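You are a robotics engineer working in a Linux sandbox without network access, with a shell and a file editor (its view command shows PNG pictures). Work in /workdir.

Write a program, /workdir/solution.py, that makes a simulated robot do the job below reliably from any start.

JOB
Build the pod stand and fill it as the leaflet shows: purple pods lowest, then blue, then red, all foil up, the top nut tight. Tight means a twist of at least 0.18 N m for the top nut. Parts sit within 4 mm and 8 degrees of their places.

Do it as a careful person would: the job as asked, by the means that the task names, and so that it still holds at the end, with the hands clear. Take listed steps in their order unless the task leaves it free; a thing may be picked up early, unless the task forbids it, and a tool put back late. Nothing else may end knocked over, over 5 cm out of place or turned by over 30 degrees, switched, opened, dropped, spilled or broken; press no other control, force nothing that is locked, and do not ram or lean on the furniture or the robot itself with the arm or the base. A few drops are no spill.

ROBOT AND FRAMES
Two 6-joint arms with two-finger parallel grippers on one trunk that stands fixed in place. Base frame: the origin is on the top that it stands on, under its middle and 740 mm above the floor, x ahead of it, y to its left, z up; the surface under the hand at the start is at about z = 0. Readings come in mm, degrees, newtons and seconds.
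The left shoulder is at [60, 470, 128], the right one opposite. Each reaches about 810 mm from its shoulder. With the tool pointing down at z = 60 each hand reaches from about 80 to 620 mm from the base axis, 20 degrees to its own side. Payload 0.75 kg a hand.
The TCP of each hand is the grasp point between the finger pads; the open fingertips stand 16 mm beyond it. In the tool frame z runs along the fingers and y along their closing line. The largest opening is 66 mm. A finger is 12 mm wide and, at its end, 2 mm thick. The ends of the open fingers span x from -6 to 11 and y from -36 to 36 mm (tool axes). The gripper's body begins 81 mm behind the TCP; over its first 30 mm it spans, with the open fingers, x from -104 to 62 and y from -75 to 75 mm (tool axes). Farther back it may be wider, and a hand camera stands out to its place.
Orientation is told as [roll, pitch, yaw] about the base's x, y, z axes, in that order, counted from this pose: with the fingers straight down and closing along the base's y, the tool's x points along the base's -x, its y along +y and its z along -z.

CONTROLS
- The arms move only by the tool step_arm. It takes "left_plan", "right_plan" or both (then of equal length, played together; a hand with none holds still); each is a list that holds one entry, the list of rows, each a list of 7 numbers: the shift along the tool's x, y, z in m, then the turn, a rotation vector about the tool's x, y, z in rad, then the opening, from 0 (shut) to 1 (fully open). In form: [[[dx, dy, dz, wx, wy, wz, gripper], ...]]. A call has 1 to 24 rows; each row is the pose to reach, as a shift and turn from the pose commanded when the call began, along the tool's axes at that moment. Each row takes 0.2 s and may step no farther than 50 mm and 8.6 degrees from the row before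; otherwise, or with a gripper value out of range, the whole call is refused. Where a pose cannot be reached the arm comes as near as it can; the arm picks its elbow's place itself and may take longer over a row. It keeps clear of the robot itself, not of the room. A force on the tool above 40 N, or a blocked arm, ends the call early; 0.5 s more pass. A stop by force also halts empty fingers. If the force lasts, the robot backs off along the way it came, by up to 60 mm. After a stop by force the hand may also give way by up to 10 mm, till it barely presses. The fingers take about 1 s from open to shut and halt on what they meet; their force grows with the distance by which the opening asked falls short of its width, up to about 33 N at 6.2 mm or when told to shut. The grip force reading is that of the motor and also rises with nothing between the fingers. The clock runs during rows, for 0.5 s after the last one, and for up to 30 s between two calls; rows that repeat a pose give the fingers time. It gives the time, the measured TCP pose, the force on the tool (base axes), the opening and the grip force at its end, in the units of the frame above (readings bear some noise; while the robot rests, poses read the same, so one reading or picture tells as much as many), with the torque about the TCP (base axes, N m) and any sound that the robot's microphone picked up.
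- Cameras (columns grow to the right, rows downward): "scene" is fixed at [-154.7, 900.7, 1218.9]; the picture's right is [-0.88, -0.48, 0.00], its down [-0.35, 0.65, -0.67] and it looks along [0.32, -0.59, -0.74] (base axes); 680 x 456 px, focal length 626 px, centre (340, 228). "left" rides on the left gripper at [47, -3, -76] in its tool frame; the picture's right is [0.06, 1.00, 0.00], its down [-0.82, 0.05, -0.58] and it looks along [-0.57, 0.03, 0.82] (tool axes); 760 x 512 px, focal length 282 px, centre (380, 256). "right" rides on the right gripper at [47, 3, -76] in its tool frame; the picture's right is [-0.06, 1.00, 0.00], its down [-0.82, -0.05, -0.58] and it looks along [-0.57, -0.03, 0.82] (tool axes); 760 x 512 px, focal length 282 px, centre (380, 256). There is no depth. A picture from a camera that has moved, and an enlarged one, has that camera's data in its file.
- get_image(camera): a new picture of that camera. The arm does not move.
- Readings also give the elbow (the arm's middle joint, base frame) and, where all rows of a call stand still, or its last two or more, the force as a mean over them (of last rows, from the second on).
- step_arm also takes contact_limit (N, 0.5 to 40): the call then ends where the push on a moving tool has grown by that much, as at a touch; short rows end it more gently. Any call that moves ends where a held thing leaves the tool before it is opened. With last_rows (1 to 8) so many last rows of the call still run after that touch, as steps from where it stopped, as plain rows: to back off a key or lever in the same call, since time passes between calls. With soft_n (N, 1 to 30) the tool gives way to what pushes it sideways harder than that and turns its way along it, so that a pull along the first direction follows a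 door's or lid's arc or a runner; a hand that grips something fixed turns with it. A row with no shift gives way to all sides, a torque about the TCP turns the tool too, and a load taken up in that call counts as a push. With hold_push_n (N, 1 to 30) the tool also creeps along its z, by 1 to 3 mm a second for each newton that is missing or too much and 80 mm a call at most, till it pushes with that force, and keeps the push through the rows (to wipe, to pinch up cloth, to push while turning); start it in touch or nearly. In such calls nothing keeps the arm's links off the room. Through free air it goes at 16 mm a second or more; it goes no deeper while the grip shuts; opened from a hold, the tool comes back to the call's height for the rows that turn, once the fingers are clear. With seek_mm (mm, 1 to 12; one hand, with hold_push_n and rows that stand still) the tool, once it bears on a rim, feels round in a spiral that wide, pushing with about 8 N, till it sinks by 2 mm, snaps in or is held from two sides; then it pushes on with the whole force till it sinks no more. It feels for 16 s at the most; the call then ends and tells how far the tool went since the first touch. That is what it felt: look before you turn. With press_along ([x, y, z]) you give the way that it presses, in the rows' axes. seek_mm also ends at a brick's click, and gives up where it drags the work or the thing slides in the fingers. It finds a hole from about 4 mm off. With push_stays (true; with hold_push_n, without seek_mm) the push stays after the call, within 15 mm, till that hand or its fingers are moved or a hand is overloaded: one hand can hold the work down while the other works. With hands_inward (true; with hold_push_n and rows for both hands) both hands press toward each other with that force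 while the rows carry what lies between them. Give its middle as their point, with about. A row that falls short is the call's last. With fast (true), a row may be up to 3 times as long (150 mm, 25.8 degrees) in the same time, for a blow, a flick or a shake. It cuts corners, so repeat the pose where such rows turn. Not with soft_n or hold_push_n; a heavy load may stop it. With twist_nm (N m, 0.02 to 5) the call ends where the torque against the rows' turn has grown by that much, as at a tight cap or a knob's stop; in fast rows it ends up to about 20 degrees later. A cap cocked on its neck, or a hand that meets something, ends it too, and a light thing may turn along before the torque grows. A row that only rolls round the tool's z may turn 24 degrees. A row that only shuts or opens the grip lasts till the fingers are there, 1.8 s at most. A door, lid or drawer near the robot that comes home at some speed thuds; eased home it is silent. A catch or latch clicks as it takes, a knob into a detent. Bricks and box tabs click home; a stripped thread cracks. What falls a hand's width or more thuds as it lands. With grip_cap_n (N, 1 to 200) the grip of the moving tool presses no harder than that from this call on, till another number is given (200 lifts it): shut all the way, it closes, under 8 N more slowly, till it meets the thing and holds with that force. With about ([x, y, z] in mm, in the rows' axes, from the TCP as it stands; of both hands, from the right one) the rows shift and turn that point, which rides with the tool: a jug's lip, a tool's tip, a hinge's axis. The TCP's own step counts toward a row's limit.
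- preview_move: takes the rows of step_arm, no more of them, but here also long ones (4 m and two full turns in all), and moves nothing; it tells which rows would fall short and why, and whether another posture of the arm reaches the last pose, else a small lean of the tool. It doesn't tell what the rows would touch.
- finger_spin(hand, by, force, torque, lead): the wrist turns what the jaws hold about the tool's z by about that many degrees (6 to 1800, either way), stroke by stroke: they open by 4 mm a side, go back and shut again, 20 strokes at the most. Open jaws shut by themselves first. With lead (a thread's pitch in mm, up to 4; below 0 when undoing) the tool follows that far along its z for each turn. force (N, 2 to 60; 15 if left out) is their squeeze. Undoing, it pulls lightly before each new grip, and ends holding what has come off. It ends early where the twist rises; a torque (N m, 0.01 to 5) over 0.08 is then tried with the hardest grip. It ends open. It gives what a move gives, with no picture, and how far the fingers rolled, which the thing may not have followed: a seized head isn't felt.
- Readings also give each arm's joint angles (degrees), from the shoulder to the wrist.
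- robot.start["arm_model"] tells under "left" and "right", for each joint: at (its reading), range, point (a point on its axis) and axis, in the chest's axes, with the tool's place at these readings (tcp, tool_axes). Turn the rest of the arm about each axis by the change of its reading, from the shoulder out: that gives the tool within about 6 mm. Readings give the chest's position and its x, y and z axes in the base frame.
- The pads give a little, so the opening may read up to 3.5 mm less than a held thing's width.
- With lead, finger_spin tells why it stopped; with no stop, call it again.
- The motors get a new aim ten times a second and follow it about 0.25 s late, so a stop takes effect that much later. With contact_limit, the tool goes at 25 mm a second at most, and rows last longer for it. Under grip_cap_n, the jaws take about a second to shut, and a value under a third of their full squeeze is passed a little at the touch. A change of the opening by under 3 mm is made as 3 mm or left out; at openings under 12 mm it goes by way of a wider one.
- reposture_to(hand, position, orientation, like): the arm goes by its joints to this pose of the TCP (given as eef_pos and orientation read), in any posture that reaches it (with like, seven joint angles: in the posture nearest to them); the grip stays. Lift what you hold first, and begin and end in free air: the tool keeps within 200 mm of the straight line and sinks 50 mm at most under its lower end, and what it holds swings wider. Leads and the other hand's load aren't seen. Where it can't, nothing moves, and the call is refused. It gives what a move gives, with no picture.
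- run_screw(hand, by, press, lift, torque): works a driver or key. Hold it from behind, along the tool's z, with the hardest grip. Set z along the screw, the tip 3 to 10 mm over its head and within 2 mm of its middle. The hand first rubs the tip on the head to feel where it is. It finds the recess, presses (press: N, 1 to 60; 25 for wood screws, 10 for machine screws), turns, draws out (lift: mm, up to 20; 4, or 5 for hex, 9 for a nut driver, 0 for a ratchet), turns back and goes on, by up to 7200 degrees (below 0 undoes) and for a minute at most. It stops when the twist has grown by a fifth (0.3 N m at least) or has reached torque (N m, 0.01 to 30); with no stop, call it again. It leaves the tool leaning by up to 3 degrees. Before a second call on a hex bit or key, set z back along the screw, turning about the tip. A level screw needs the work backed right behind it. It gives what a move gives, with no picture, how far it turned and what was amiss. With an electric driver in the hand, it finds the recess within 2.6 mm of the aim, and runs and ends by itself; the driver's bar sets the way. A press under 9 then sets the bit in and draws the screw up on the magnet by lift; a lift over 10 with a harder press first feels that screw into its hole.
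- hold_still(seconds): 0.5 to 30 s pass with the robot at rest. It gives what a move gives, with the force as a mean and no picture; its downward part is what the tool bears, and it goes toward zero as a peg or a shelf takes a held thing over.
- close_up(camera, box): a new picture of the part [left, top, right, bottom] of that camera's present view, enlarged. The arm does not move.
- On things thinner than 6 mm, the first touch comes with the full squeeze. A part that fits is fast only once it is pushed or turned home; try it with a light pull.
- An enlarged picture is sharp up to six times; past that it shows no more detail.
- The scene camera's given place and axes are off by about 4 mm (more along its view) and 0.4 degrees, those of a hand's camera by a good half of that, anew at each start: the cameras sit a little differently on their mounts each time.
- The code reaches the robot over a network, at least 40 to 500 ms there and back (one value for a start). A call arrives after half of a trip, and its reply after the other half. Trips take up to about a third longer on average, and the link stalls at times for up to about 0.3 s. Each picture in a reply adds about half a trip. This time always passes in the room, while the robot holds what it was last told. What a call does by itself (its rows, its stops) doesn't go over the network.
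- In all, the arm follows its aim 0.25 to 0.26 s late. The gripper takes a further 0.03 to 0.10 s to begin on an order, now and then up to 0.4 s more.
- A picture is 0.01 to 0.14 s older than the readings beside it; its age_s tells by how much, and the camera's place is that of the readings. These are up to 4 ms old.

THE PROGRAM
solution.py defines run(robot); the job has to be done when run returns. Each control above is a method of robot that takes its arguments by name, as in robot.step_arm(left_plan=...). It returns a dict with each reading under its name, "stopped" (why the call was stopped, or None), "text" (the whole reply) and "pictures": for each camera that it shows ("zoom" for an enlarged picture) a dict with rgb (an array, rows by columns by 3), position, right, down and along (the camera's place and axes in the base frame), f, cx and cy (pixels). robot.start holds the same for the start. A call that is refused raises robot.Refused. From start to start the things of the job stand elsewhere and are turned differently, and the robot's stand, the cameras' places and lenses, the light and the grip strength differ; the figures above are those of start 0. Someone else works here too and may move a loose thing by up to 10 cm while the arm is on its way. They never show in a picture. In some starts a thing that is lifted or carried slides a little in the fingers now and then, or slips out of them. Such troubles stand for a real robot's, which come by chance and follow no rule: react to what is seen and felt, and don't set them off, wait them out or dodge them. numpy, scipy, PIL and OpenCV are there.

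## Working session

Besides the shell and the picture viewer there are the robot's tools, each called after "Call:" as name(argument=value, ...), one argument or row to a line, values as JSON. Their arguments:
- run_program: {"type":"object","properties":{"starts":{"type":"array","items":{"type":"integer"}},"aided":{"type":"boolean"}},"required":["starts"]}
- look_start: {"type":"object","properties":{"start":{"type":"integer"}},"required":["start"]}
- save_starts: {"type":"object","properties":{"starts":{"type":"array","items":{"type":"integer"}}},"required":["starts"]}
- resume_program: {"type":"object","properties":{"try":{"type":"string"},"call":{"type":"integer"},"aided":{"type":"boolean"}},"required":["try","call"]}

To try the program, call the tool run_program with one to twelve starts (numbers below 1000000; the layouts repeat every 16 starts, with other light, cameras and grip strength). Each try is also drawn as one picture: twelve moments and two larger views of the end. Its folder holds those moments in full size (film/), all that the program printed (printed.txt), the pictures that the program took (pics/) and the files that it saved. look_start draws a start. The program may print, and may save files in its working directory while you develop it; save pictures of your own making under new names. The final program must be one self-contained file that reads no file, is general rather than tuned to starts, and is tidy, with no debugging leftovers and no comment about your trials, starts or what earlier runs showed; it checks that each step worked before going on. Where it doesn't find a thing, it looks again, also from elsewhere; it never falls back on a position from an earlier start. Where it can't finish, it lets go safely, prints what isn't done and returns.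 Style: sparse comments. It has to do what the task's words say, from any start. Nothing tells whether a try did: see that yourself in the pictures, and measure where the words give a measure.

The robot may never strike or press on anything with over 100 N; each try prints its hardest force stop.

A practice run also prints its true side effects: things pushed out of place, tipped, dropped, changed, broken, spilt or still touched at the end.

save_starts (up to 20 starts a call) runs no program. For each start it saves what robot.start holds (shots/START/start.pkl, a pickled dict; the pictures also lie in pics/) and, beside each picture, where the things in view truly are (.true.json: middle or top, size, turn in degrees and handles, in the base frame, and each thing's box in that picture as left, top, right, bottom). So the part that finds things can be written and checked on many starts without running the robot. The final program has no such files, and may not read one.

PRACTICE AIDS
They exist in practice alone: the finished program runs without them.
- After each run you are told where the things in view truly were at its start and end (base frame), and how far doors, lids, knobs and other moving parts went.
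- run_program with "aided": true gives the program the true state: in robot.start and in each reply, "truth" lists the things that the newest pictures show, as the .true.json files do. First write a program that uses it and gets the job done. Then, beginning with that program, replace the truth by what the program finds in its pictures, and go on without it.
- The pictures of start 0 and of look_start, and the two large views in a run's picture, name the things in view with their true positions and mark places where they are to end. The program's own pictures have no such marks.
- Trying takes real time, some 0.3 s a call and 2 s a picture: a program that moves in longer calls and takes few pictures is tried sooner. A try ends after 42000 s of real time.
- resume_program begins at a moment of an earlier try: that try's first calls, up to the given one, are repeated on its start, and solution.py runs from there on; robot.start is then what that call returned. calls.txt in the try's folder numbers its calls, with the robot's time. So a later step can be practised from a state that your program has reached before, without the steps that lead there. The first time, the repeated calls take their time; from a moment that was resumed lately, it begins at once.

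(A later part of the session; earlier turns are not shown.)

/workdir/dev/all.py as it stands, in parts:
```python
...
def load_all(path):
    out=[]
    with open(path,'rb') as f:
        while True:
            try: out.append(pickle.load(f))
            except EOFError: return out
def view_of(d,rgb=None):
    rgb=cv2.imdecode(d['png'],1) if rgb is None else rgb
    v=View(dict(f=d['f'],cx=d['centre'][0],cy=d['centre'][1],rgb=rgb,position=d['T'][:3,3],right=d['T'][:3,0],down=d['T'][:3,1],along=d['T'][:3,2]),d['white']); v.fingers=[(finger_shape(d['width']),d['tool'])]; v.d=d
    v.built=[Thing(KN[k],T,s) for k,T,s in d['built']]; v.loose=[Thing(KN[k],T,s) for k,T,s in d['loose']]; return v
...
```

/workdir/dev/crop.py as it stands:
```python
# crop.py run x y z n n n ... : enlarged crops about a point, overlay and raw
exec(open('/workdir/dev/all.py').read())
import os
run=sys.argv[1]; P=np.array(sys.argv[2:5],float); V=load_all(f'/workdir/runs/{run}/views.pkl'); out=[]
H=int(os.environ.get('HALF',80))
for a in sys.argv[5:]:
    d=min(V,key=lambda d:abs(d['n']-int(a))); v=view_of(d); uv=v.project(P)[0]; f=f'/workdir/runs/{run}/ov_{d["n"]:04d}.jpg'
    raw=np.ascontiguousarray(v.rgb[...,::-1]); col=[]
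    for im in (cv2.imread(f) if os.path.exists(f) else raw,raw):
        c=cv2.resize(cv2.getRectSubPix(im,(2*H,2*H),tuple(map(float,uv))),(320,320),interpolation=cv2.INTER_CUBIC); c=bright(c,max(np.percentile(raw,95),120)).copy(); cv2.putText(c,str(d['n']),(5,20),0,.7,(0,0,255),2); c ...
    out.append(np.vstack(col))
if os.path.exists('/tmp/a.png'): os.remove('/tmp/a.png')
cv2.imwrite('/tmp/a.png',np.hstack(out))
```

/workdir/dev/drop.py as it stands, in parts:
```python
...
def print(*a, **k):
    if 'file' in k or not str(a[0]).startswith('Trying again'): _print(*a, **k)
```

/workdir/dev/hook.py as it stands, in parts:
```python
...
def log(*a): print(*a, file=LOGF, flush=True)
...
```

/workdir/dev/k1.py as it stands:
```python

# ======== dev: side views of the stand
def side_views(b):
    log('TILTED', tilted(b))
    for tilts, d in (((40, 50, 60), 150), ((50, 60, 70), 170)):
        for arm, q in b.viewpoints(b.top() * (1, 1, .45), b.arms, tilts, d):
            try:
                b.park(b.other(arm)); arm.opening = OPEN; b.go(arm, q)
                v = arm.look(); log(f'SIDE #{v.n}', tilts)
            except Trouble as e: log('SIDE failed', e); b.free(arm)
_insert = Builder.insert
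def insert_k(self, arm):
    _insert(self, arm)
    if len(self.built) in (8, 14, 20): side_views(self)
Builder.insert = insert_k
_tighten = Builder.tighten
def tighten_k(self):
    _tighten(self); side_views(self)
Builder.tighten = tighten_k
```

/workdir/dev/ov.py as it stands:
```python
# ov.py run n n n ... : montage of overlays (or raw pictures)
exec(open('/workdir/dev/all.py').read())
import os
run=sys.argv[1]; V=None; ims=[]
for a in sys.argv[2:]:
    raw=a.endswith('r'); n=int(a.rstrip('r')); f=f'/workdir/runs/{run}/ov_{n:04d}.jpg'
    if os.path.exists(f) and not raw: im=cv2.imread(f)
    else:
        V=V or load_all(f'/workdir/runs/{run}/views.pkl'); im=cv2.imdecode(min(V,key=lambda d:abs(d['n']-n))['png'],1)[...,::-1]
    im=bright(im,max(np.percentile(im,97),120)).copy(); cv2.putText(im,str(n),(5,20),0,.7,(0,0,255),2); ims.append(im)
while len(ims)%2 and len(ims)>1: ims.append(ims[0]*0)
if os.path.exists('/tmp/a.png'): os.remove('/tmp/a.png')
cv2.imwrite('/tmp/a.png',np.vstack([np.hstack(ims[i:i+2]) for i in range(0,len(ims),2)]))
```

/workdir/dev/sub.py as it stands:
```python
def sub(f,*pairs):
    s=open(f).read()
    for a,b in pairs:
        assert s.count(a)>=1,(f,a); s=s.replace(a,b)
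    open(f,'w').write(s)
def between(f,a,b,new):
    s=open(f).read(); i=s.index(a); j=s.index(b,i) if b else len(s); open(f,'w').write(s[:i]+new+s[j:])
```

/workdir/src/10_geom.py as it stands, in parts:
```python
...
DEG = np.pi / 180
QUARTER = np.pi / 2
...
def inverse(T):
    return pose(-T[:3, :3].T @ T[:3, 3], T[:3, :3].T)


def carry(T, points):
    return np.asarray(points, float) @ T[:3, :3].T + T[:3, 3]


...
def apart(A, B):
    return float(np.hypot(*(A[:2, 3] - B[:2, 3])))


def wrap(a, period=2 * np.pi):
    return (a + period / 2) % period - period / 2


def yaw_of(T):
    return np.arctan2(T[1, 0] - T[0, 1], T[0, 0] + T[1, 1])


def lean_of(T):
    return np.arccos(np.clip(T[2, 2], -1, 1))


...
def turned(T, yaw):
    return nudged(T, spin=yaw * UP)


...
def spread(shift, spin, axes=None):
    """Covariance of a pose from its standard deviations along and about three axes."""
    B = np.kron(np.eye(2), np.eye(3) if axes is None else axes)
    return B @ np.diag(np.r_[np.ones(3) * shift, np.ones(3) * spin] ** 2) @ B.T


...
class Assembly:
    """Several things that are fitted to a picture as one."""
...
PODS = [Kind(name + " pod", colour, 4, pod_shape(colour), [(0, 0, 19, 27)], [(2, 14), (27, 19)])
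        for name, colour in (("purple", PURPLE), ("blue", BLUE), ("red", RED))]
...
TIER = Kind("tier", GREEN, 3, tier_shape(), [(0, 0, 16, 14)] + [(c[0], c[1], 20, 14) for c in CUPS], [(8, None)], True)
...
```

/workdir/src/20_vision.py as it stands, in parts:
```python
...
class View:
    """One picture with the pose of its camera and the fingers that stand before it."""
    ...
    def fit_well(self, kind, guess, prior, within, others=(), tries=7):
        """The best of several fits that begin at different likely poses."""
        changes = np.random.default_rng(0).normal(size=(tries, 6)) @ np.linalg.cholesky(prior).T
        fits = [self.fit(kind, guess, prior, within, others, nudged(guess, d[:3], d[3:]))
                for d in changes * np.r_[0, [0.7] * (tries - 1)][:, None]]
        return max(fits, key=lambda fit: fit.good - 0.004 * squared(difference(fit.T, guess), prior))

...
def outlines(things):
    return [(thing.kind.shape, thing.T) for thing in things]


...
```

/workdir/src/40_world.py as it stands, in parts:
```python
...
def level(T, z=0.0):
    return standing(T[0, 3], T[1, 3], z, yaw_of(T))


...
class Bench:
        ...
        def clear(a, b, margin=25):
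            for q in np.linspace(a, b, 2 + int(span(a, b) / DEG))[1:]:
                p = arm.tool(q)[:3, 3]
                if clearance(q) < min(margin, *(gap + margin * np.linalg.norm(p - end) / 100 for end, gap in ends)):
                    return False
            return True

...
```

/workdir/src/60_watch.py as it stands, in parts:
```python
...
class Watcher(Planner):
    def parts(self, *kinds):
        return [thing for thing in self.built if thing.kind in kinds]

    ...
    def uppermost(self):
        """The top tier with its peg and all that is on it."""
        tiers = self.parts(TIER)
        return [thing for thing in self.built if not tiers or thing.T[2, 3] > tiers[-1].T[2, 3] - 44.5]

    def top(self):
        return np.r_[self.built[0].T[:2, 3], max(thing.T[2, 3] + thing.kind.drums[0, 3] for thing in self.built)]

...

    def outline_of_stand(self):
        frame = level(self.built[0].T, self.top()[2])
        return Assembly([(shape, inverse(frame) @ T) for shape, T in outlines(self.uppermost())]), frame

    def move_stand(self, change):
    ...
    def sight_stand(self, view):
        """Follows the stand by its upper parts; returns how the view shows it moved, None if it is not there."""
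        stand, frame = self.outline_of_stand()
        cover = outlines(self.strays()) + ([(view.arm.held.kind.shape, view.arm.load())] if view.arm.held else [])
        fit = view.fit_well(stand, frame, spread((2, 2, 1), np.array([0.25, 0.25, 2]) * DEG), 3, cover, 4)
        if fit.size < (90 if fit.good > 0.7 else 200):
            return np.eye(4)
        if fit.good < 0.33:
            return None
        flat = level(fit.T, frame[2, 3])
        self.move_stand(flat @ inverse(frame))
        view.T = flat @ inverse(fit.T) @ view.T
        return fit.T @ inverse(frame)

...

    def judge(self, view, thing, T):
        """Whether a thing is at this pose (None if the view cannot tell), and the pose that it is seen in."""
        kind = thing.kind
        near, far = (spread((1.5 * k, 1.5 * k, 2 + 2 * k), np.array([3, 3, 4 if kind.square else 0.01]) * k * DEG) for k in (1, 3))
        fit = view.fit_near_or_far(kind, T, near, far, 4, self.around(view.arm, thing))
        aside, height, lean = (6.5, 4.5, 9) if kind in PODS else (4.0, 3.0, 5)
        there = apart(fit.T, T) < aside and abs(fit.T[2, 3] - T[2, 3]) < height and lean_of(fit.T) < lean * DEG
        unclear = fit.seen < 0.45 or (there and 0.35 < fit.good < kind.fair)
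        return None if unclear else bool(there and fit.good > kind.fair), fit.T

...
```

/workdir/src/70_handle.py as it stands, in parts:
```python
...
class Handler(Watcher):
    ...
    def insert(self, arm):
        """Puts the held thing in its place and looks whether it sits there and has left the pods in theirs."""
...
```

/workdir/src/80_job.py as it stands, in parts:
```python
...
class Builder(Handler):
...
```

Call:
run_program(
  starts=[1,6,11,12],
  aided=true,
)

```text
start 1: the program ran to its end; ended at 2028 s after 1008 calls; force stops 0; side effects: none; picture: runs/041_start1/film.png
truly, at the start (base frame, mm): pod tier middle [206.0, 219.0, 7.0], turned -19.0 degrees; ristretto coffee pod middle [180.0, 81.0, 14.0], turned -99.0 degrees; ristretto coffee pod middle [96.0, -313.0, 14.0], turned 41.0 degrees; ristretto coffee pod middle [483.0, -165.0, 14.0], turned -79.0 degrees; ristretto coffee pod middle [463.0, -314.0, 14.0], turned -4.0 degrees; post middle [519.0, 42.0, 37.0], turned 119.0 degrees; pod tier middle [238.0, 450.0, 7.0], turned 95.0 degrees; lungo coffee pod middle [186.0, -228.0, 14.0], turned 175.0 degrees; lungo coffee pod middle [269.0, -282.0, 14.0], turned 5.0 degrees; lungo coffee pod middle [400.0, -124.0, 14.0], turned -156.0 degrees; lungo coffee pod middle [336.0, -262.0, 14.0], turned 74.0 degrees; post middle [335.0, 174.0, 37.0], turned 120.0 degrees; pod tier middle [555.0, 200.0, 7.0], turned 179.0 degrees; decaf coffee pod middle [405.0, -372.0, 14.0], turned -92.0 degrees; decaf coffee pod middle [487.0, -415.0, 14.0], turned 93.0 degrees; decaf coffee pod middle [211.0, -134.0, 14.0], turned -42.0 degrees
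truly, at the end (base frame, mm): pod tier middle [345.0, 20.0, 81.0], turned 0.0 degrees; ristretto coffee pod middle [298.0, 19.0, 34.0], turned -129.0 degrees; ristretto coffee pod middle [393.0, 20.0, 34.0], turned 130.0 degrees; ristretto coffee pod middle [345.0, -28.0, 34.0], turned -2.0 degrees; ristretto coffee pod middle [345.0, 67.0, 34.0], turned 9.0 degrees; post middle [345.0, 20.0, 67.0], turned 92.0 degrees; pod tier middle [345.0, 20.0, 139.0], turned -175.0 degrees; lungo coffee pod middle [298.0, 20.0, 92.0], turned -139.0 degrees; lungo coffee pod middle [346.0, 67.0, 92.0], turned 64.0 degrees; lungo coffee pod middle [393.0, 19.0, 92.0], turned -156.0 degrees; lungo coffee pod middle [345.0, -27.0, 92.0], turned 59.0 degrees; post middle [345.0, 20.0, 125.0], turned 93.0 degrees; pod tier middle [345.0, 20.0, 23.0], turned 180.0 degrees; decaf coffee pod middle [341.0, 68.0, 149.0], turned 3.0 degrees; decaf coffee pod middle [349.0, -27.0, 150.0], turned 175.0 degrees; decaf coffee pod middle [392.0, 24.0, 150.0], turned -81.0 degrees
Trying again: the purple pod is no longer there.
The stand is built and filled, and its nut is tight.

start 6: the program ran to its end; ended at 1910 s after 1116 calls; force stops 0; side effects: none; picture: runs/041_start6/film.png
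truly, at the start (base frame, mm): pod tier middle [362.0, 221.0, 7.0], turned -11.0 degrees; ristretto coffee pod middle [340.0, -343.0, 14.0], turned -1.0 degrees; ristretto coffee pod middle [220.0, -86.0, 14.0], turned 32.0 degrees; ristretto coffee pod middle [472.0, -281.0, 14.0], turned -149.0 degrees; ristretto coffee pod middle [352.0, -158.0, 14.0], turned -125.0 degrees; post middle [510.0, 24.0, 37.0], turned 100.0 degrees; pod tier middle [294.0, 412.0, 7.0], turned 87.0 degrees; lungo coffee pod middle [276.0, -177.0, 14.0], turned -139.0 degrees; lungo coffee pod middle [345.0, -487.0, 14.0], turned -170.0 degrees; lungo coffee pod middle [280.0, -334.0, 14.0], turned -175.0 degrees; lungo coffee pod middle [477.0, -378.0, 14.0], turned -159.0 degrees; post middle [525.0, -151.0, 37.0], turned 21.0 degrees; pod tier middle [562.0, 190.0, 7.0], turned 87.0 degrees; decaf coffee pod middle [456.0, -34.0, 14.0], turned -2.0 degrees; decaf coffee pod middle [94.0, -265.0, 14.0], turned 154.0 degrees; decaf coffee pod middle [400.0, -356.0, 14.0], turned 104.0 degrees
truly, at the end (base frame, mm): pod tier middle [345.0, 20.0, 81.0], turned -2.0 degrees; ristretto coffee pod middle [298.0, 20.0, 34.0], turned 74.0 degrees; ristretto coffee pod middle [345.0, 67.0, 34.0], turned -13.0 degrees; ristretto coffee pod middle [393.0, 20.0, 34.0], turned -133.0 degrees; post middle [345.0, 20.0, 67.0], turned 90.0 degrees; pod tier middle [345.0, 20.0, 139.0], turned 1.0 degrees; lungo coffee pod middle [392.0, 19.0, 92.0], turned -158.0 degrees; lungo coffee pod middle [347.0, 69.0, 97.0], turned -174.0 degrees; lungo coffee pod middle [297.0, 22.0, 92.0], turned 169.0 degrees; lungo coffee pod middle [343.0, -27.0, 92.0], turned -150.0 degrees; post middle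 [345.0, 20.0, 125.0], turned 89.0 degrees; pod tier middle [345.0, 20.0, 23.0], turned 90.0 degrees; decaf coffee pod middle [344.0, 68.0, 149.0], turned -19.0 degrees; decaf coffee pod middle [392.0, 21.0, 150.0], turned 32.0 degrees; decaf coffee pod middle [345.0, -27.0, 150.0], turned 107.0 degrees; decaf coffee pod middle [297.0, 20.0, 149.0], turned 53.0 degrees
Trying again: the red pod has caught on the rim of its cup.
Trying again: stopped in row 6 (left hand): the held thing left the tool; the commanded pose is now the measured one.
Trying again: stopped in row 6 (left hand): the held thing left the tool; the commanded pose is now the measured one.
The stand is built and filled, and its nut is tight.

start 11: the program ran to its end; ended at 1916 s after 1099 calls; force stops 0; side effects: none; picture: runs/041_start11/film.png
truly, at the start (base frame, mm): pod tier middle [265.0, 204.0, 7.0], turned 52.0 degrees; ristretto coffee pod middle [379.0, -335.0, 14.0], turned 14.0 degrees; ristretto coffee pod middle [408.0, -93.0, 14.0], turned 74.0 degrees; ristretto coffee pod middle [183.0, -263.0, 14.0], turned -143.0 degrees; ristretto coffee pod middle [526.0, -121.0, 14.0], turned 115.0 degrees; post middle [258.0, -91.0, 37.0], turned 71.0 degrees; pod tier middle [272.0, 462.0, 7.0], turned 122.0 degrees; lungo coffee pod middle [311.0, -215.0, 14.0], turned 105.0 degrees; lungo coffee pod middle [94.0, -96.0, 14.0], turned -22.0 degrees; lungo coffee pod middle [512.0, -415.0, 14.0], turned -172.0 degrees; lungo coffee pod middle [507.0, -196.0, 14.0], turned -76.0 degrees; post middle [451.0, -250.0, 37.0], turned 101.0 degrees; pod tier middle [520.0, 205.0, 7.0], turned -88.0 degrees; decaf coffee pod middle [340.0, -102.0, 14.0],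 turned -56.0 degrees; decaf coffee pod middle [513.0, -308.0, 14.0], turned 93.0 degrees; decaf coffee pod middle [319.0, -474.0, 14.0], turned 39.0 degrees
truly, at the end (base frame, mm): pod tier middle [345.0, 20.0, 81.0], turned -1.0 degrees; ristretto coffee pod middle [393.0, 21.0, 34.0], turned 1.0 degrees; ristretto coffee pod middle [345.0, -28.0, 34.0], turned 60.0 degrees; ristretto coffee pod middle [343.0, 68.0, 34.0], turned 174.0 degrees; ristretto coffee pod middle [296.0, 19.0, 34.0], turned 131.0 degrees; post middle [344.0, 20.0, 125.0], turned 90.0 degrees; pod tier middle [344.0, 20.0, 139.0], turned -2.0 degrees; lungo coffee pod middle [297.0, 22.0, 92.0], turned 82.0 degrees; lungo coffee pod middle [343.0, -28.0, 92.0], turned -94.0 degrees; lungo coffee pod middle [392.0, 19.0, 92.0], turned -97.0 degrees; lungo coffee pod middle [345.0, 68.0, 92.0], turned -27.0 degrees; post middle [345.0, 20.0, 67.0], turned 90.0 degrees; pod tier middle [345.0, 20.0, 23.0], turned -89.0 degrees; decaf coffee pod middle [342.0, -27.0, 150.0], turned -27.0 degrees; decaf coffee pod middle [297.0, 22.0, 150.0], turned 136.0 degrees; decaf coffee pod middle [392.0, 18.0, 149.0], turned 35.0 degrees
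Trying again: the purple pod is no longer there.
Trying again: the purple pod is no longer there.
The stand is built and filled, and its nut is tight.

start 12: the program ran to its end; ended at 1880 s after 1020 calls; force stops 0; side effects: none; picture: runs/041_start12/film.png
truly, at the start (base frame, mm): pod tier middle [234.0, 207.0, 7.0], turned -9.0 degrees; ristretto coffee pod middle [490.0, -13.0, 14.0], turned -31.0 degrees; ristretto coffee pod middle [385.0, -447.0, 14.0], turned -97.0 degrees; ristretto coffee pod middle [509.0, -130.0, 14.0], turned 30.0 degrees; ristretto coffee pod middle [355.0, -252.0, 14.0], turned -174.0 degrees; post middle [489.0, -203.0, 37.0], turned 22.0 degrees; pod tier middle [244.0, 436.0, 7.0], turned -149.0 degrees; lungo coffee pod middle [150.0, -321.0, 14.0], turned -11.0 degrees; lungo coffee pod middle [399.0, -320.0, 14.0], turned 41.0 degrees; lungo coffee pod middle [344.0, -171.0, 14.0], turned -47.0 degrees; lungo coffee pod middle [516.0, -406.0, 14.0], turned 117.0 degrees; post middle [418.0, 180.0, 37.0], turned 8.0 degrees; pod tier middle [543.0, 211.0, 7.0], turned -66.0 degrees; decaf coffee pod middle [525.0, 56.0, 14.0], turned 131.0 degrees; decaf coffee pod middle [267.0, -357.0, 14.0], turned -159.0 degrees; decaf coffee pod middle [162.0, -246.0, 14.0], turned -15.0 degrees
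truly, at the end (base frame, mm): pod tier middle [345.0, 20.0, 81.0], turned -2.0 degrees; ristretto coffee pod middle [345.0, 67.0, 34.0], turned -16.0 degrees; ristretto coffee pod middle [344.0, -28.0, 34.0], turned 7.0 degrees; ristretto coffee pod middle [297.0, 19.0, 34.0], turned 61.0 degrees; ristretto coffee pod middle [393.0, 20.0, 34.0], turned 157.0 degrees; post middle [345.0, 20.0, 125.0], turned 91.0 degrees; pod tier middle [345.0, 20.0, 139.0], turned -180.0 degrees; lungo coffee pod middle [392.0, 18.0, 92.0], turned 91.0 degrees; lungo coffee pod middle [343.0, -27.0, 92.0], turned 113.0 degrees; lungo coffee pod middle [298.0, 22.0, 92.0], turned -2.0 degrees; lungo coffee pod middle [346.0, 67.0, 92.0], turned 174.0 degrees; post middle [345.0, 20.0, 67.0], turned 0.0 degrees; pod tier middle [345.0, 20.0, 23.0], turned -90.0 degrees; decaf coffee pod middle [345.0, -27.0, 149.0], turned 117.0 degrees; decaf coffee pod middle [392.0, 20.0, 150.0], turned -174.0 degrees; decaf coffee pod middle [344.0, 67.0, 150.0], turned -73.0 degrees
Trying again: the tier is no longer there.
The stand is built and filled, and its nut is tight.
```

```bash
cd /workdir; for d in runs/041*; do echo $d; grep "TOSS\|TILTED\|SIDE\|TROUBLE" $d/log.txt | sed 's/\.0//g; s/(40, 50, 60)/a/; s/(50, 60, 70)/b/' | awk '/^TOSS.*\[\]$/{printf "%s ", $3; next} /^SIDE/{printf "%s%s ",$2,$3; next} {print}' | cut -c1-330; echo; done
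```

```text
runs/041_start1
TROUBLE #74 the purple pod is no longer there
TILTED []
#237a #239a #242a #244a #248b #251b #254b #257b 4.5 4.8 5.1 5.4 5.7 6 6.3 6.6 6.9 7.2 7.5 7.8 8.1 8.4 TILTED []
#510a #513a #517a #522a #527b #529b #532b #534b 5 5.3 5.6 5.9 6.2 6.5 6.8 7.1 7.4 7.7 8 8.3 8.6 8.9 TILTED []
#792a #796a #800a #803a #807b #810b #813b #816b TILTED []
#982a #985a #989a #994a #997b #1000b #1002b #1006b 

runs/041_start11
TROUBLE #81 the purple pod is no longer there
TROUBLE #88 the purple pod is no longer there
TILTED []
#260a #263a #265a #268a #272b #276b #279b #283b 4.5 4.8 5.1 5.4 5.7 6 6.3 6.6 6.9 7.2 7.5 7.8 8.1 8.4 TILTED []
#557a #560a #564a #569a #573b #576b #578b #581b 5 5.3 5.6 5.9 6.2 6.5 6.8 7.1 7.4 7.7 8 8.3 8.6 8.9 TILTED []
#862a #866a #870a #874a #878b #881b #883b #886b TILTED []
#1074a #1077a #1081a #1085a #1088b #1091b #1093b #1097b 

runs/041_start12
TROUBLE #201 the tier is no longer there
TILTED []
#241a #244a #246a #249a #251b #255b #258b #262b 4.5 4.8 5.1 5.4 5.7 6 6.3 6.6 6.9 7.2 7.5 7.8 8.1 8.4 TILTED []
#540a #543a #546a #550a #553b #556b #558b #562b 5 5.3 5.6 5.9 6.2 6.5 6.8 7.1 7.4 7.7 8 8.3 8.6 8.9 TILTED []
#814a #817a #821a #826a #829b #832b #834b #837b TILTED []
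#994a #997a #1001a #1006a #1009b #1012b #1014b #1018b 

runs/041_start6
TILTED []
#237a #240a #242a #246a #251b #255b #258b #262b 4.5 4.8 5.1 5.4 5.7 6 6.3 6.6 6.9 7.2 7.5 7.8 8.1 TOSS #517 8.4 [('lungo', [346, 69, 98], 39)]
TILTED [('lungo', [345, 69, 98], 39)]
#527a #530a #534a #538a #541b #544b #547b #550b TROUBLE #645 the red pod has caught on the rim of its cup
TROUBLE #721 stopped in row 6 (left hand): the held thing left the tool; the commanded pose is now the measured one
TROUBLE #745 stopped in row 6 (left hand): the held thing left the tool; the commanded pose is now the measured one
TOSS #784 5 [('lungo', [345, 69, 98], 39)]
TOSS #793 5.3 [('lungo', [345, 69, 98], 39)]
TOSS #800 5.6 [('lungo', [346, 69, 98], 39)]
TOSS #807 5.9 [('lungo', [345, 69, 98], 38)]
TOSS #813 6.2 [('lungo', [346, 69, 98], 38)]
TOSS #820 6.5 [('lungo', [345, 69, 98], 38)]
TOSS #826 6.8 [('lungo', [346, 69, 98], 38)]
TOSS #833 7.1 [('lungo', [346, 69, 98], 38)]
TOSS #839 7.4 [('lungo', [346, 69, 98], 38)]
TOSS #847 7.7 [('lungo', [346, 69, 98], 38)]
TOSS #855 8 [('lungo', [346, 69, 97], 38)]
TOSS #864 8.3 [('lungo', [346, 69, 97], 38)]
TOSS #871 8.6 [('lungo', [346, 69, 97], 38)]
TOSS #878 8.9 [('lungo', [346, 69, 97], 38)]
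TILTED [('lungo', [346, 69, 97], 38)]
#890a #893a #897a #902a #906b #909b #911b #915b TILTED [('lungo', [347, 69, 97], 37)]
#1091a #1094a #1097a #1101a #1105b #1108b #1110b #1114b 
```

```bash
cd /workdir; python3 dev/ov.py 041_start6 527r 541r 1091r 1105r 1108r 1110r
```

```text
(no output)
```

View /tmp/a.png

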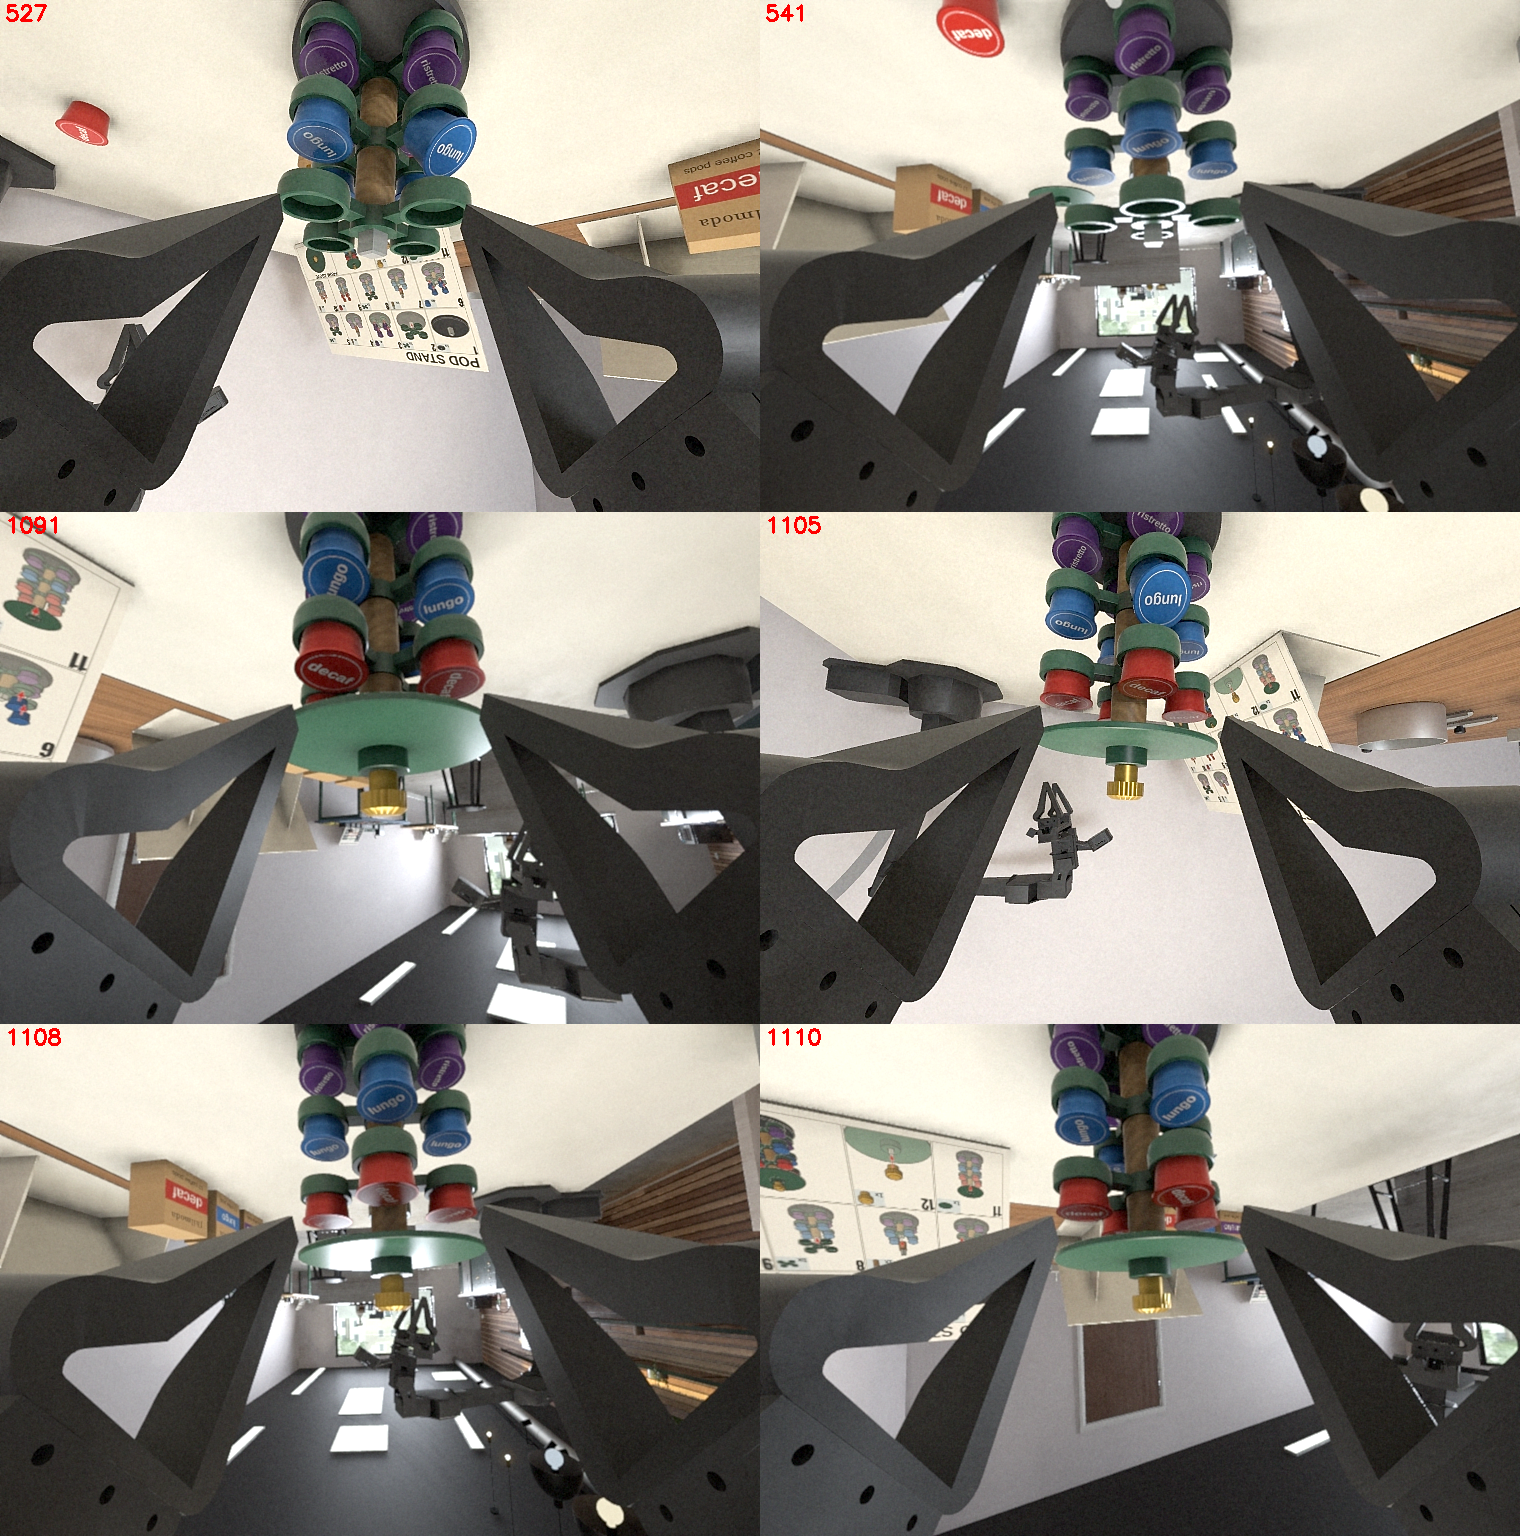

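```bash
cd /workdir; python3 - <<'E'
import sys; sys.path.insert(0,'dev')
from sub import *
sub('src/60_watch.py',('''    def outline_of_stand(self):
        frame = level(self.built[0].T, self.top()[2])
        return Assembly([(shape, inverse(frame) @ T) for shape, T in outlines(self.uppermost())]), frame
''','''    def as_one(self, things):
        frame = level(self.built[0].T, self.top()[2])
        return Assembly([(shape, inverse(frame) @ T) for shape, T in outlines(things)]), frame
'''),("self.outline_of_stand()","self.as_one(self.uppermost())"),
('''    def judge(self, view, thing, T):''','''    def sight_tiers(self, view):
        """Measures in a view from the side how far each tier is turned; False if the stand is not there."""
        stand, frame = self.as_one(self.built)
        fit = view.fit_well(stand, frame, spread(4, np.array([1, 1, 2]) * DEG), 4, tries=3)
        if fit.good < 0.33:
            return False
        view.T = frame @ inverse(fit.T) @ view.T
        for tier, kind in zip(self.parts(TIER), PODS):
            things = [tier] + self.parts(kind)
            cover = outlines(thing for thing in self.built if thing not in things)
            fit = view.fit_well(self.as_one(things)[0], frame, spread(0.5, np.array([0.1, 0.1, 4]) * DEG), 3, cover, 3)
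            for thing in things if fit.good > TIER.fair else ():
                thing.T = turned(frame, yaw_of(inverse(frame) @ fit.T)) @ inverse(frame) @ thing.T
        return True

    def judge(self, view, thing, T):'''))
E
cat > dev/side.py <<'E'
# side.py run [a|b]: replays the side check offline
exec(open('/workdir/dev/all.py').read())
import re
class A: held=None
_fw=View.fit_well; G=[]
def fw(s,*a,**k): f=_fw(s,*a,**k); G.append(f); return f
View.fit_well=fw
run=sys.argv[1]; ns=[int(m[0]) for m in re.findall(r'SIDE #(\d+) \((\d+)',open(f'/workdir/runs/{run}/log.txt').read()) if m[1]=='50']
for d in load_all(f'/workdir/runs/{run}/views.pkl'):
    if d['n'] not in ns: continue
    v=view_of(d); b=Builder.__new__(Builder); b.built,b.loose=v.built,v.loose; v.arm=A; t0=time.time(); G.clear(); T0=v.T
    ok=b.sight_tiers(v); tiers=b.parts(TIER)
    tr=d['truth']; tr=tr['things'] if isinstance(tr,dict) else tr or []
    ty=[t['yaw'] for t in sorted((t for t in tr if t['name']=='pod tier' and t['centre'][2]>15),key=lambda t:t['centre'][2])]
    print(d['n'],d['side'],ok,[round(float(f.good),2) for f in G],'shift',(carry(T0@inverse(v.T),b.top())-b.top()).round(1),'yaws',[round(float(wrap(yaw_of(t.T),QUARTER)/DEG),1) for t in tiers],[wrap(y,90) for y in ty],f'{time.time()-t0:.1f}s')
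    out=[]
    for pod in b.parts(*PODS):
        G.clear(); r,T=b.judge(v,pod,pod.T); f=[f for f in G if f.T is T][0]
        out.append('+' if r else '.' if r is None else f' [{pod.kind.name[0]}{pod.T[:2,3].round()} g{f.good:.2f} s{f.seen:.2f} ap{apart(T,pod.T):.0f} dz{T[2,3]-pod.T[2,3]:.0f} l{lean_of(T)/DEG:.0f} near{G[0].good:.2f}] ')
    print('    ',''.join(out),f'{time.time()-t0:.1f}s')
E
(python3 dev/side.py 041_start6 > /tmp/s6.txt; python3 dev/side.py 041_start11 > /tmp/s11.txt) & (python3 dev/side.py 041_start1 > /tmp/s1.txt; python3 dev/side.py 041_start12 > /tmp/s12.txt); wait; cat /tmp/s6.txt /tmp/s1.txt; grep -h "^  " /tmp/s11.txt /tmp/s12.txt
```

```text
251 right True [0.7, 0.67, 0.8] shift [-2.5 -2.6 -0. ] yaws [0.4, 0.2] [0.0, 0.0] 0.7s
     ++.. 1.9s
255 left True [0.75, 0.79, 0.86] shift [-0.3  0.3  1.2] yaws [0.1, 0.0] [0.0, 0.0] 0.7s
     ..++ 1.8s
258 left True [0.81, 0.77, 0.9] shift [0.5 0.1 0.9] yaws [0.4, 0.2] [0.0, 0.0] 0.6s
     +.+. 2.3s
262 right True [0.71, 0.69, 0.79] shift [-0.8 -0.7  3.3] yaws [0.3, 0.4] [0.0, 0.0] 0.6s
     .+.+ 2.7s
541 right True [0.64, 0.79, 0.67, 0.69] shift [-0.5 -1.5  1.9] yaws [0.3, -0.5, -0.1] [0.0, 0.0, 0.0] 1.0s
     ++.+++.+ 3.6s
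544 left True [0.75, 0.79, 0.74, 0.89] shift [-0.1 -0.   1.2] yaws [0.1, -0.4, -0.5] [0.0, 0.0, 0.0] 1.0s
     ..++.. [b[350.  71.] g0.93 s0.86 ap7 dz9 l39 near0.44] + 3.1s
547 right True [0.66, 0.72, 0.67, 0.84] shift [-1.1 -1.6  3.2] yaws [0.0, 0.0, 0.3] [0.0, 0.0, 0.0] 1.0s
     .+.++..+ 3.9s
550 left True [0.76, 0.86, 0.68, 0.91] shift [ 0.  -0.4  0.8] yaws [0.4, -0.5, -0.3] [0.0, 0.0, 0.0] 0.9s
     +.++.+ [b[350.  71.] g0.98 s0.75 ap5 dz8 l36 near0.62] + 2.9s
906 left True [0.67, 0.72, 0.7, 0.63] shift [-0.8  0.8  0.9] yaws [2.8, 1.7, 2.9] [0.0, -1.0, 0.0] 1.0s
     ..++.. [b[349.  70.] g0.97 s0.77 ap8 dz7 l37 near0.56] ++... 7.8s
909 right True [0.6, 0.75, 0.69, 0.54] shift [-1.1  0.8  1.4] yaws [3.2, 1.8, 2.8] [0.0, -1.0, 0.0] 0.9s
     +..+++.+..+. 5.3s
911 right True [0.59, 0.6, 0.66, 0.68] shift [-1.7 -0.6  3.6] yaws [2.9, 2.3, 3.3] [0.0, -1.0, 0.0] 1.3s
     .+.++..++++. 7.6s
915 left True [0.67, 0.8, 0.63, 0.61] shift [-0.2  0.5  1.1] yaws [3.0, 1.6, 2.7] [0.0, -1.0, 0.0] 1.0s
     +.+..+ [b[349.  70.] g0.89 s0.81 ap7 dz8 l37 near0.48] .++ [r[302.  20.] g0.87 s0.58 ap2 dz-4 l12 near0.58] + 6.4s
1105 left True [0.55, 0.76, 0.7, 0.67] shift [-0.5 -0.9  0.5] yaws [2.6, 0.1, 3.5] [0.0, -2.0, 1.0] 1.3s
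     ...+.. [b[350.  72.] g0.92 s0.68 ap8 dz7 l37 near0.67] ++.++ 7.7s
1108 right True [0.5, 0.7, 0.7, 0.57] shift [-1.5 -0.9  1.9] yaws [3.9, 1.5, 5.2] [0.0, -2.0, 1.0] 1.7s
     +..+++.+..++ 6.9s
1110 right True [0.57, 0.63, 0.7, 0.66] shift [-1.4 -1.5  3.6] yaws [4.1, 1.9, 5.3] [0.0, -2.0, 1.0] 1.4s
     .+..+..+.++. 4.9s
1114 left True [0.63, 0.75, 0.64, 0.72] shift [-0.2 -0.8  1.2] yaws [2.6, 0.3, 3.9] [0.0, -2.0, 1.0] 1.5s
     +....+ [b[349.  72.] g0.95 s0.78 ap8 dz7 l37 near0.56] .++++ 7.8s
248 right True [0.75, 0.7, 0.87] shift [-0.8 -2.5  0.2] yaws [0.4, 0.3] [0.0, 0.0] 0.6s
     ..++ 1.7s
251 right True [0.76, 0.74, 0.86] shift [ 0.7 -1.5  1.7] yaws [0.4, 0.2] [0.0, 0.0] 0.5s
     .++. 1.2s
254 left True [0.73, 0.77, 0.82] shift [-0.2 -0.2  1.9] yaws [0.3, 0.1] [0.0, 0.0] 0.6s
     ++.. 2.2s
257 left True [0.76, 0.66, 0.84] shift [-0.6  0.2  0.7] yaws [0.3, 0.3] [0.0, 0.0] 0.6s
     +..+ 2.2s
527 right True [0.76, 0.8, 0.73, 0.91] shift [-0.1 -1.3  1.7] yaws [0.6, 0.6, 1.1] [0.0, 0.0, 1.0] 1.0s
     .++..+.+ 3.9s
529 right True [0.74, 0.77, 0.78, 0.81] shift [-0.3 -1.6  1.1] yaws [0.4, 0.6, 1.0] [0.0, 0.0, 1.0] 0.9s
     .+++++.+ 2.9s
532 left True [0.76, 0.73, 0.7, 0.89] shift [-1.  -0.4  2.1] yaws [0.6, 0.4, 0.6] [0.0, 0.0, 1.0] 1.1s
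     ++....++ 4.6s
534 left True [0.76, 0.77, 0.72, 0.87] shift [-0.8 -0.6  1.2] yaws [0.5, 0.8, 0.9] [0.0, 0.0, 1.0] 0.8s
     ++.++.++ 3.4s
807 right True [0.71, 0.77, 0.7, 0.73] shift [ 0.  -0.5  2.1] yaws [0.8, 0.2, -0.0] [0.0, 0.0, 0.0] 1.1s
     .++..+.+++ [r[345.  71.] g0.90 s0.66 ap3 dz-5 l13 near0.68] . 6.1s
810 left True [0.62, 0.64, 0.64, 0.56] shift [0.3 0.7 2. ] yaws [-0.2, -0.3, -0.9] [0.0, 0.0, 0.0] 1.5s
     ++....++ [r[297.  23.] g0.68 s0.76 ap3 dz5 l7 near0.68] + [r[346.  71.] g0.79 s0.67 ap3 dz-6 l15 near0.68] . 7.4s
813 right True [0.68, 0.75, 0.76, 0.65] shift [ 0.  -0.1  0.7] yaws [0.4, 0.2, 0.2] [0.0, 0.0, 0.0] 1.0s
     .+.+++.+.+.+ 4.9s
816 left True [0.7, 0.71, 0.66, 0.65] shift [-0.3 -0.   1.3] yaws [0.5, -0.0, 0.0] [0.0, 0.0, 0.0] 0.9s
     ++.++.+++.+ [r[393.  23.] g0.82 s0.68 ap2 dz-5 l13 near0.59]  7.1s
997 left True [0.58, 0.73, 0.66, 0.68] shift [-0.1 -1.   1.1] yaws [0.4, -0.0, 5.5] [0.0, 0.0, 5.0] 1.1s
     .+....+++.+. 6.7s
1000 right True [0.58, 0.67, 0.71, 0.75] shift [ 0.2 -1.4  1.9] yaws [0.8, -0.0, 5.3] [0.0, 0.0, 5.0] 1.5s
     ..+..+.++++. 5.2s
1002 right True [0.57, 0.75, 0.77, 0.69] shift [-0.2 -0.5  0.9] yaws [0.1, -0.0, 5.2] [0.0, 0.0, 5.0] 1.1s
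     .+.+++.++..+ 5.6s
1006 left True [0.58, 0.68, 0.7, 0.7] shift [-1.1 -0.4  0.5] yaws [0.5, -0.1, 5.5] [0.0, 0.0, 5.0] 1.2s
     ....+.+..+++ 6.3s
     ++.. 2.1s
     ..++ 2.5s
     +..+ 2.6s
     .++. 2.2s
     ..+++.++ 6.7s
     +..+..++ 5.1s
     + [p[395.  24.] g0.87 s0.68 ap7 dz-5 l4 near0.74] .+.+++ 2.8s
     ..+.+++. 5.1s
     ..+++.+.+ [r[346. -24.] g0.50 s0.56 ap1 dz-7 l2 near0.50] . [r[347.  72.] g0.84 s0.66 ap6 dz-7 l15 near0.67]  8.8s
     +.....+++... 7.8s
     ...+.+++.. [r[395.  24.] g0.72 s0.68 ap1 dz-6 l15 near0.57] . 9.6s
     ..+.+...+..+ 9.9s
     ...++.+.+..+ 9.2s
     ...+.+++..+. 6.8s
     +.....++++.+ 6.2s
     ....++..+.++ 6.7s
     ++.. 2.3s
     ..++ 1.5s
     .+.+ 1.7s
     +.+. 2.3s
     ++..+++. 4.0s
     .+.++++. 4.5s
     .+++.+++ 4.0s
     +.+.+..+ 5.4s
     ++..++..+ [r[302.  24.] g0.63 s0.69 ap2 dz-3 l9 near0.63] .+ 7.8s
     .+.+.++.++.. 6.3s
     .++..+++.++. 6.4s
     .++.++.+.+.+ 7.6s
     .+..++...+++ 5.2s
     ...+.++.++.+ 5.1s
     .++..+++.++. 5.8s
     ....+..+.+++ 7.5s
```

```bash
cd /workdir; HALF=110 python3 dev/crop.py 041_start1 346 22 130 807 810 816 997 && python3 -c "
import cv2,os; a=cv2.imread('/tmp/a.png'); os.remove('/tmp/a.png'); cv2.imwrite('/tmp/a.png',a[320:])"
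```

```text
(no output)
```

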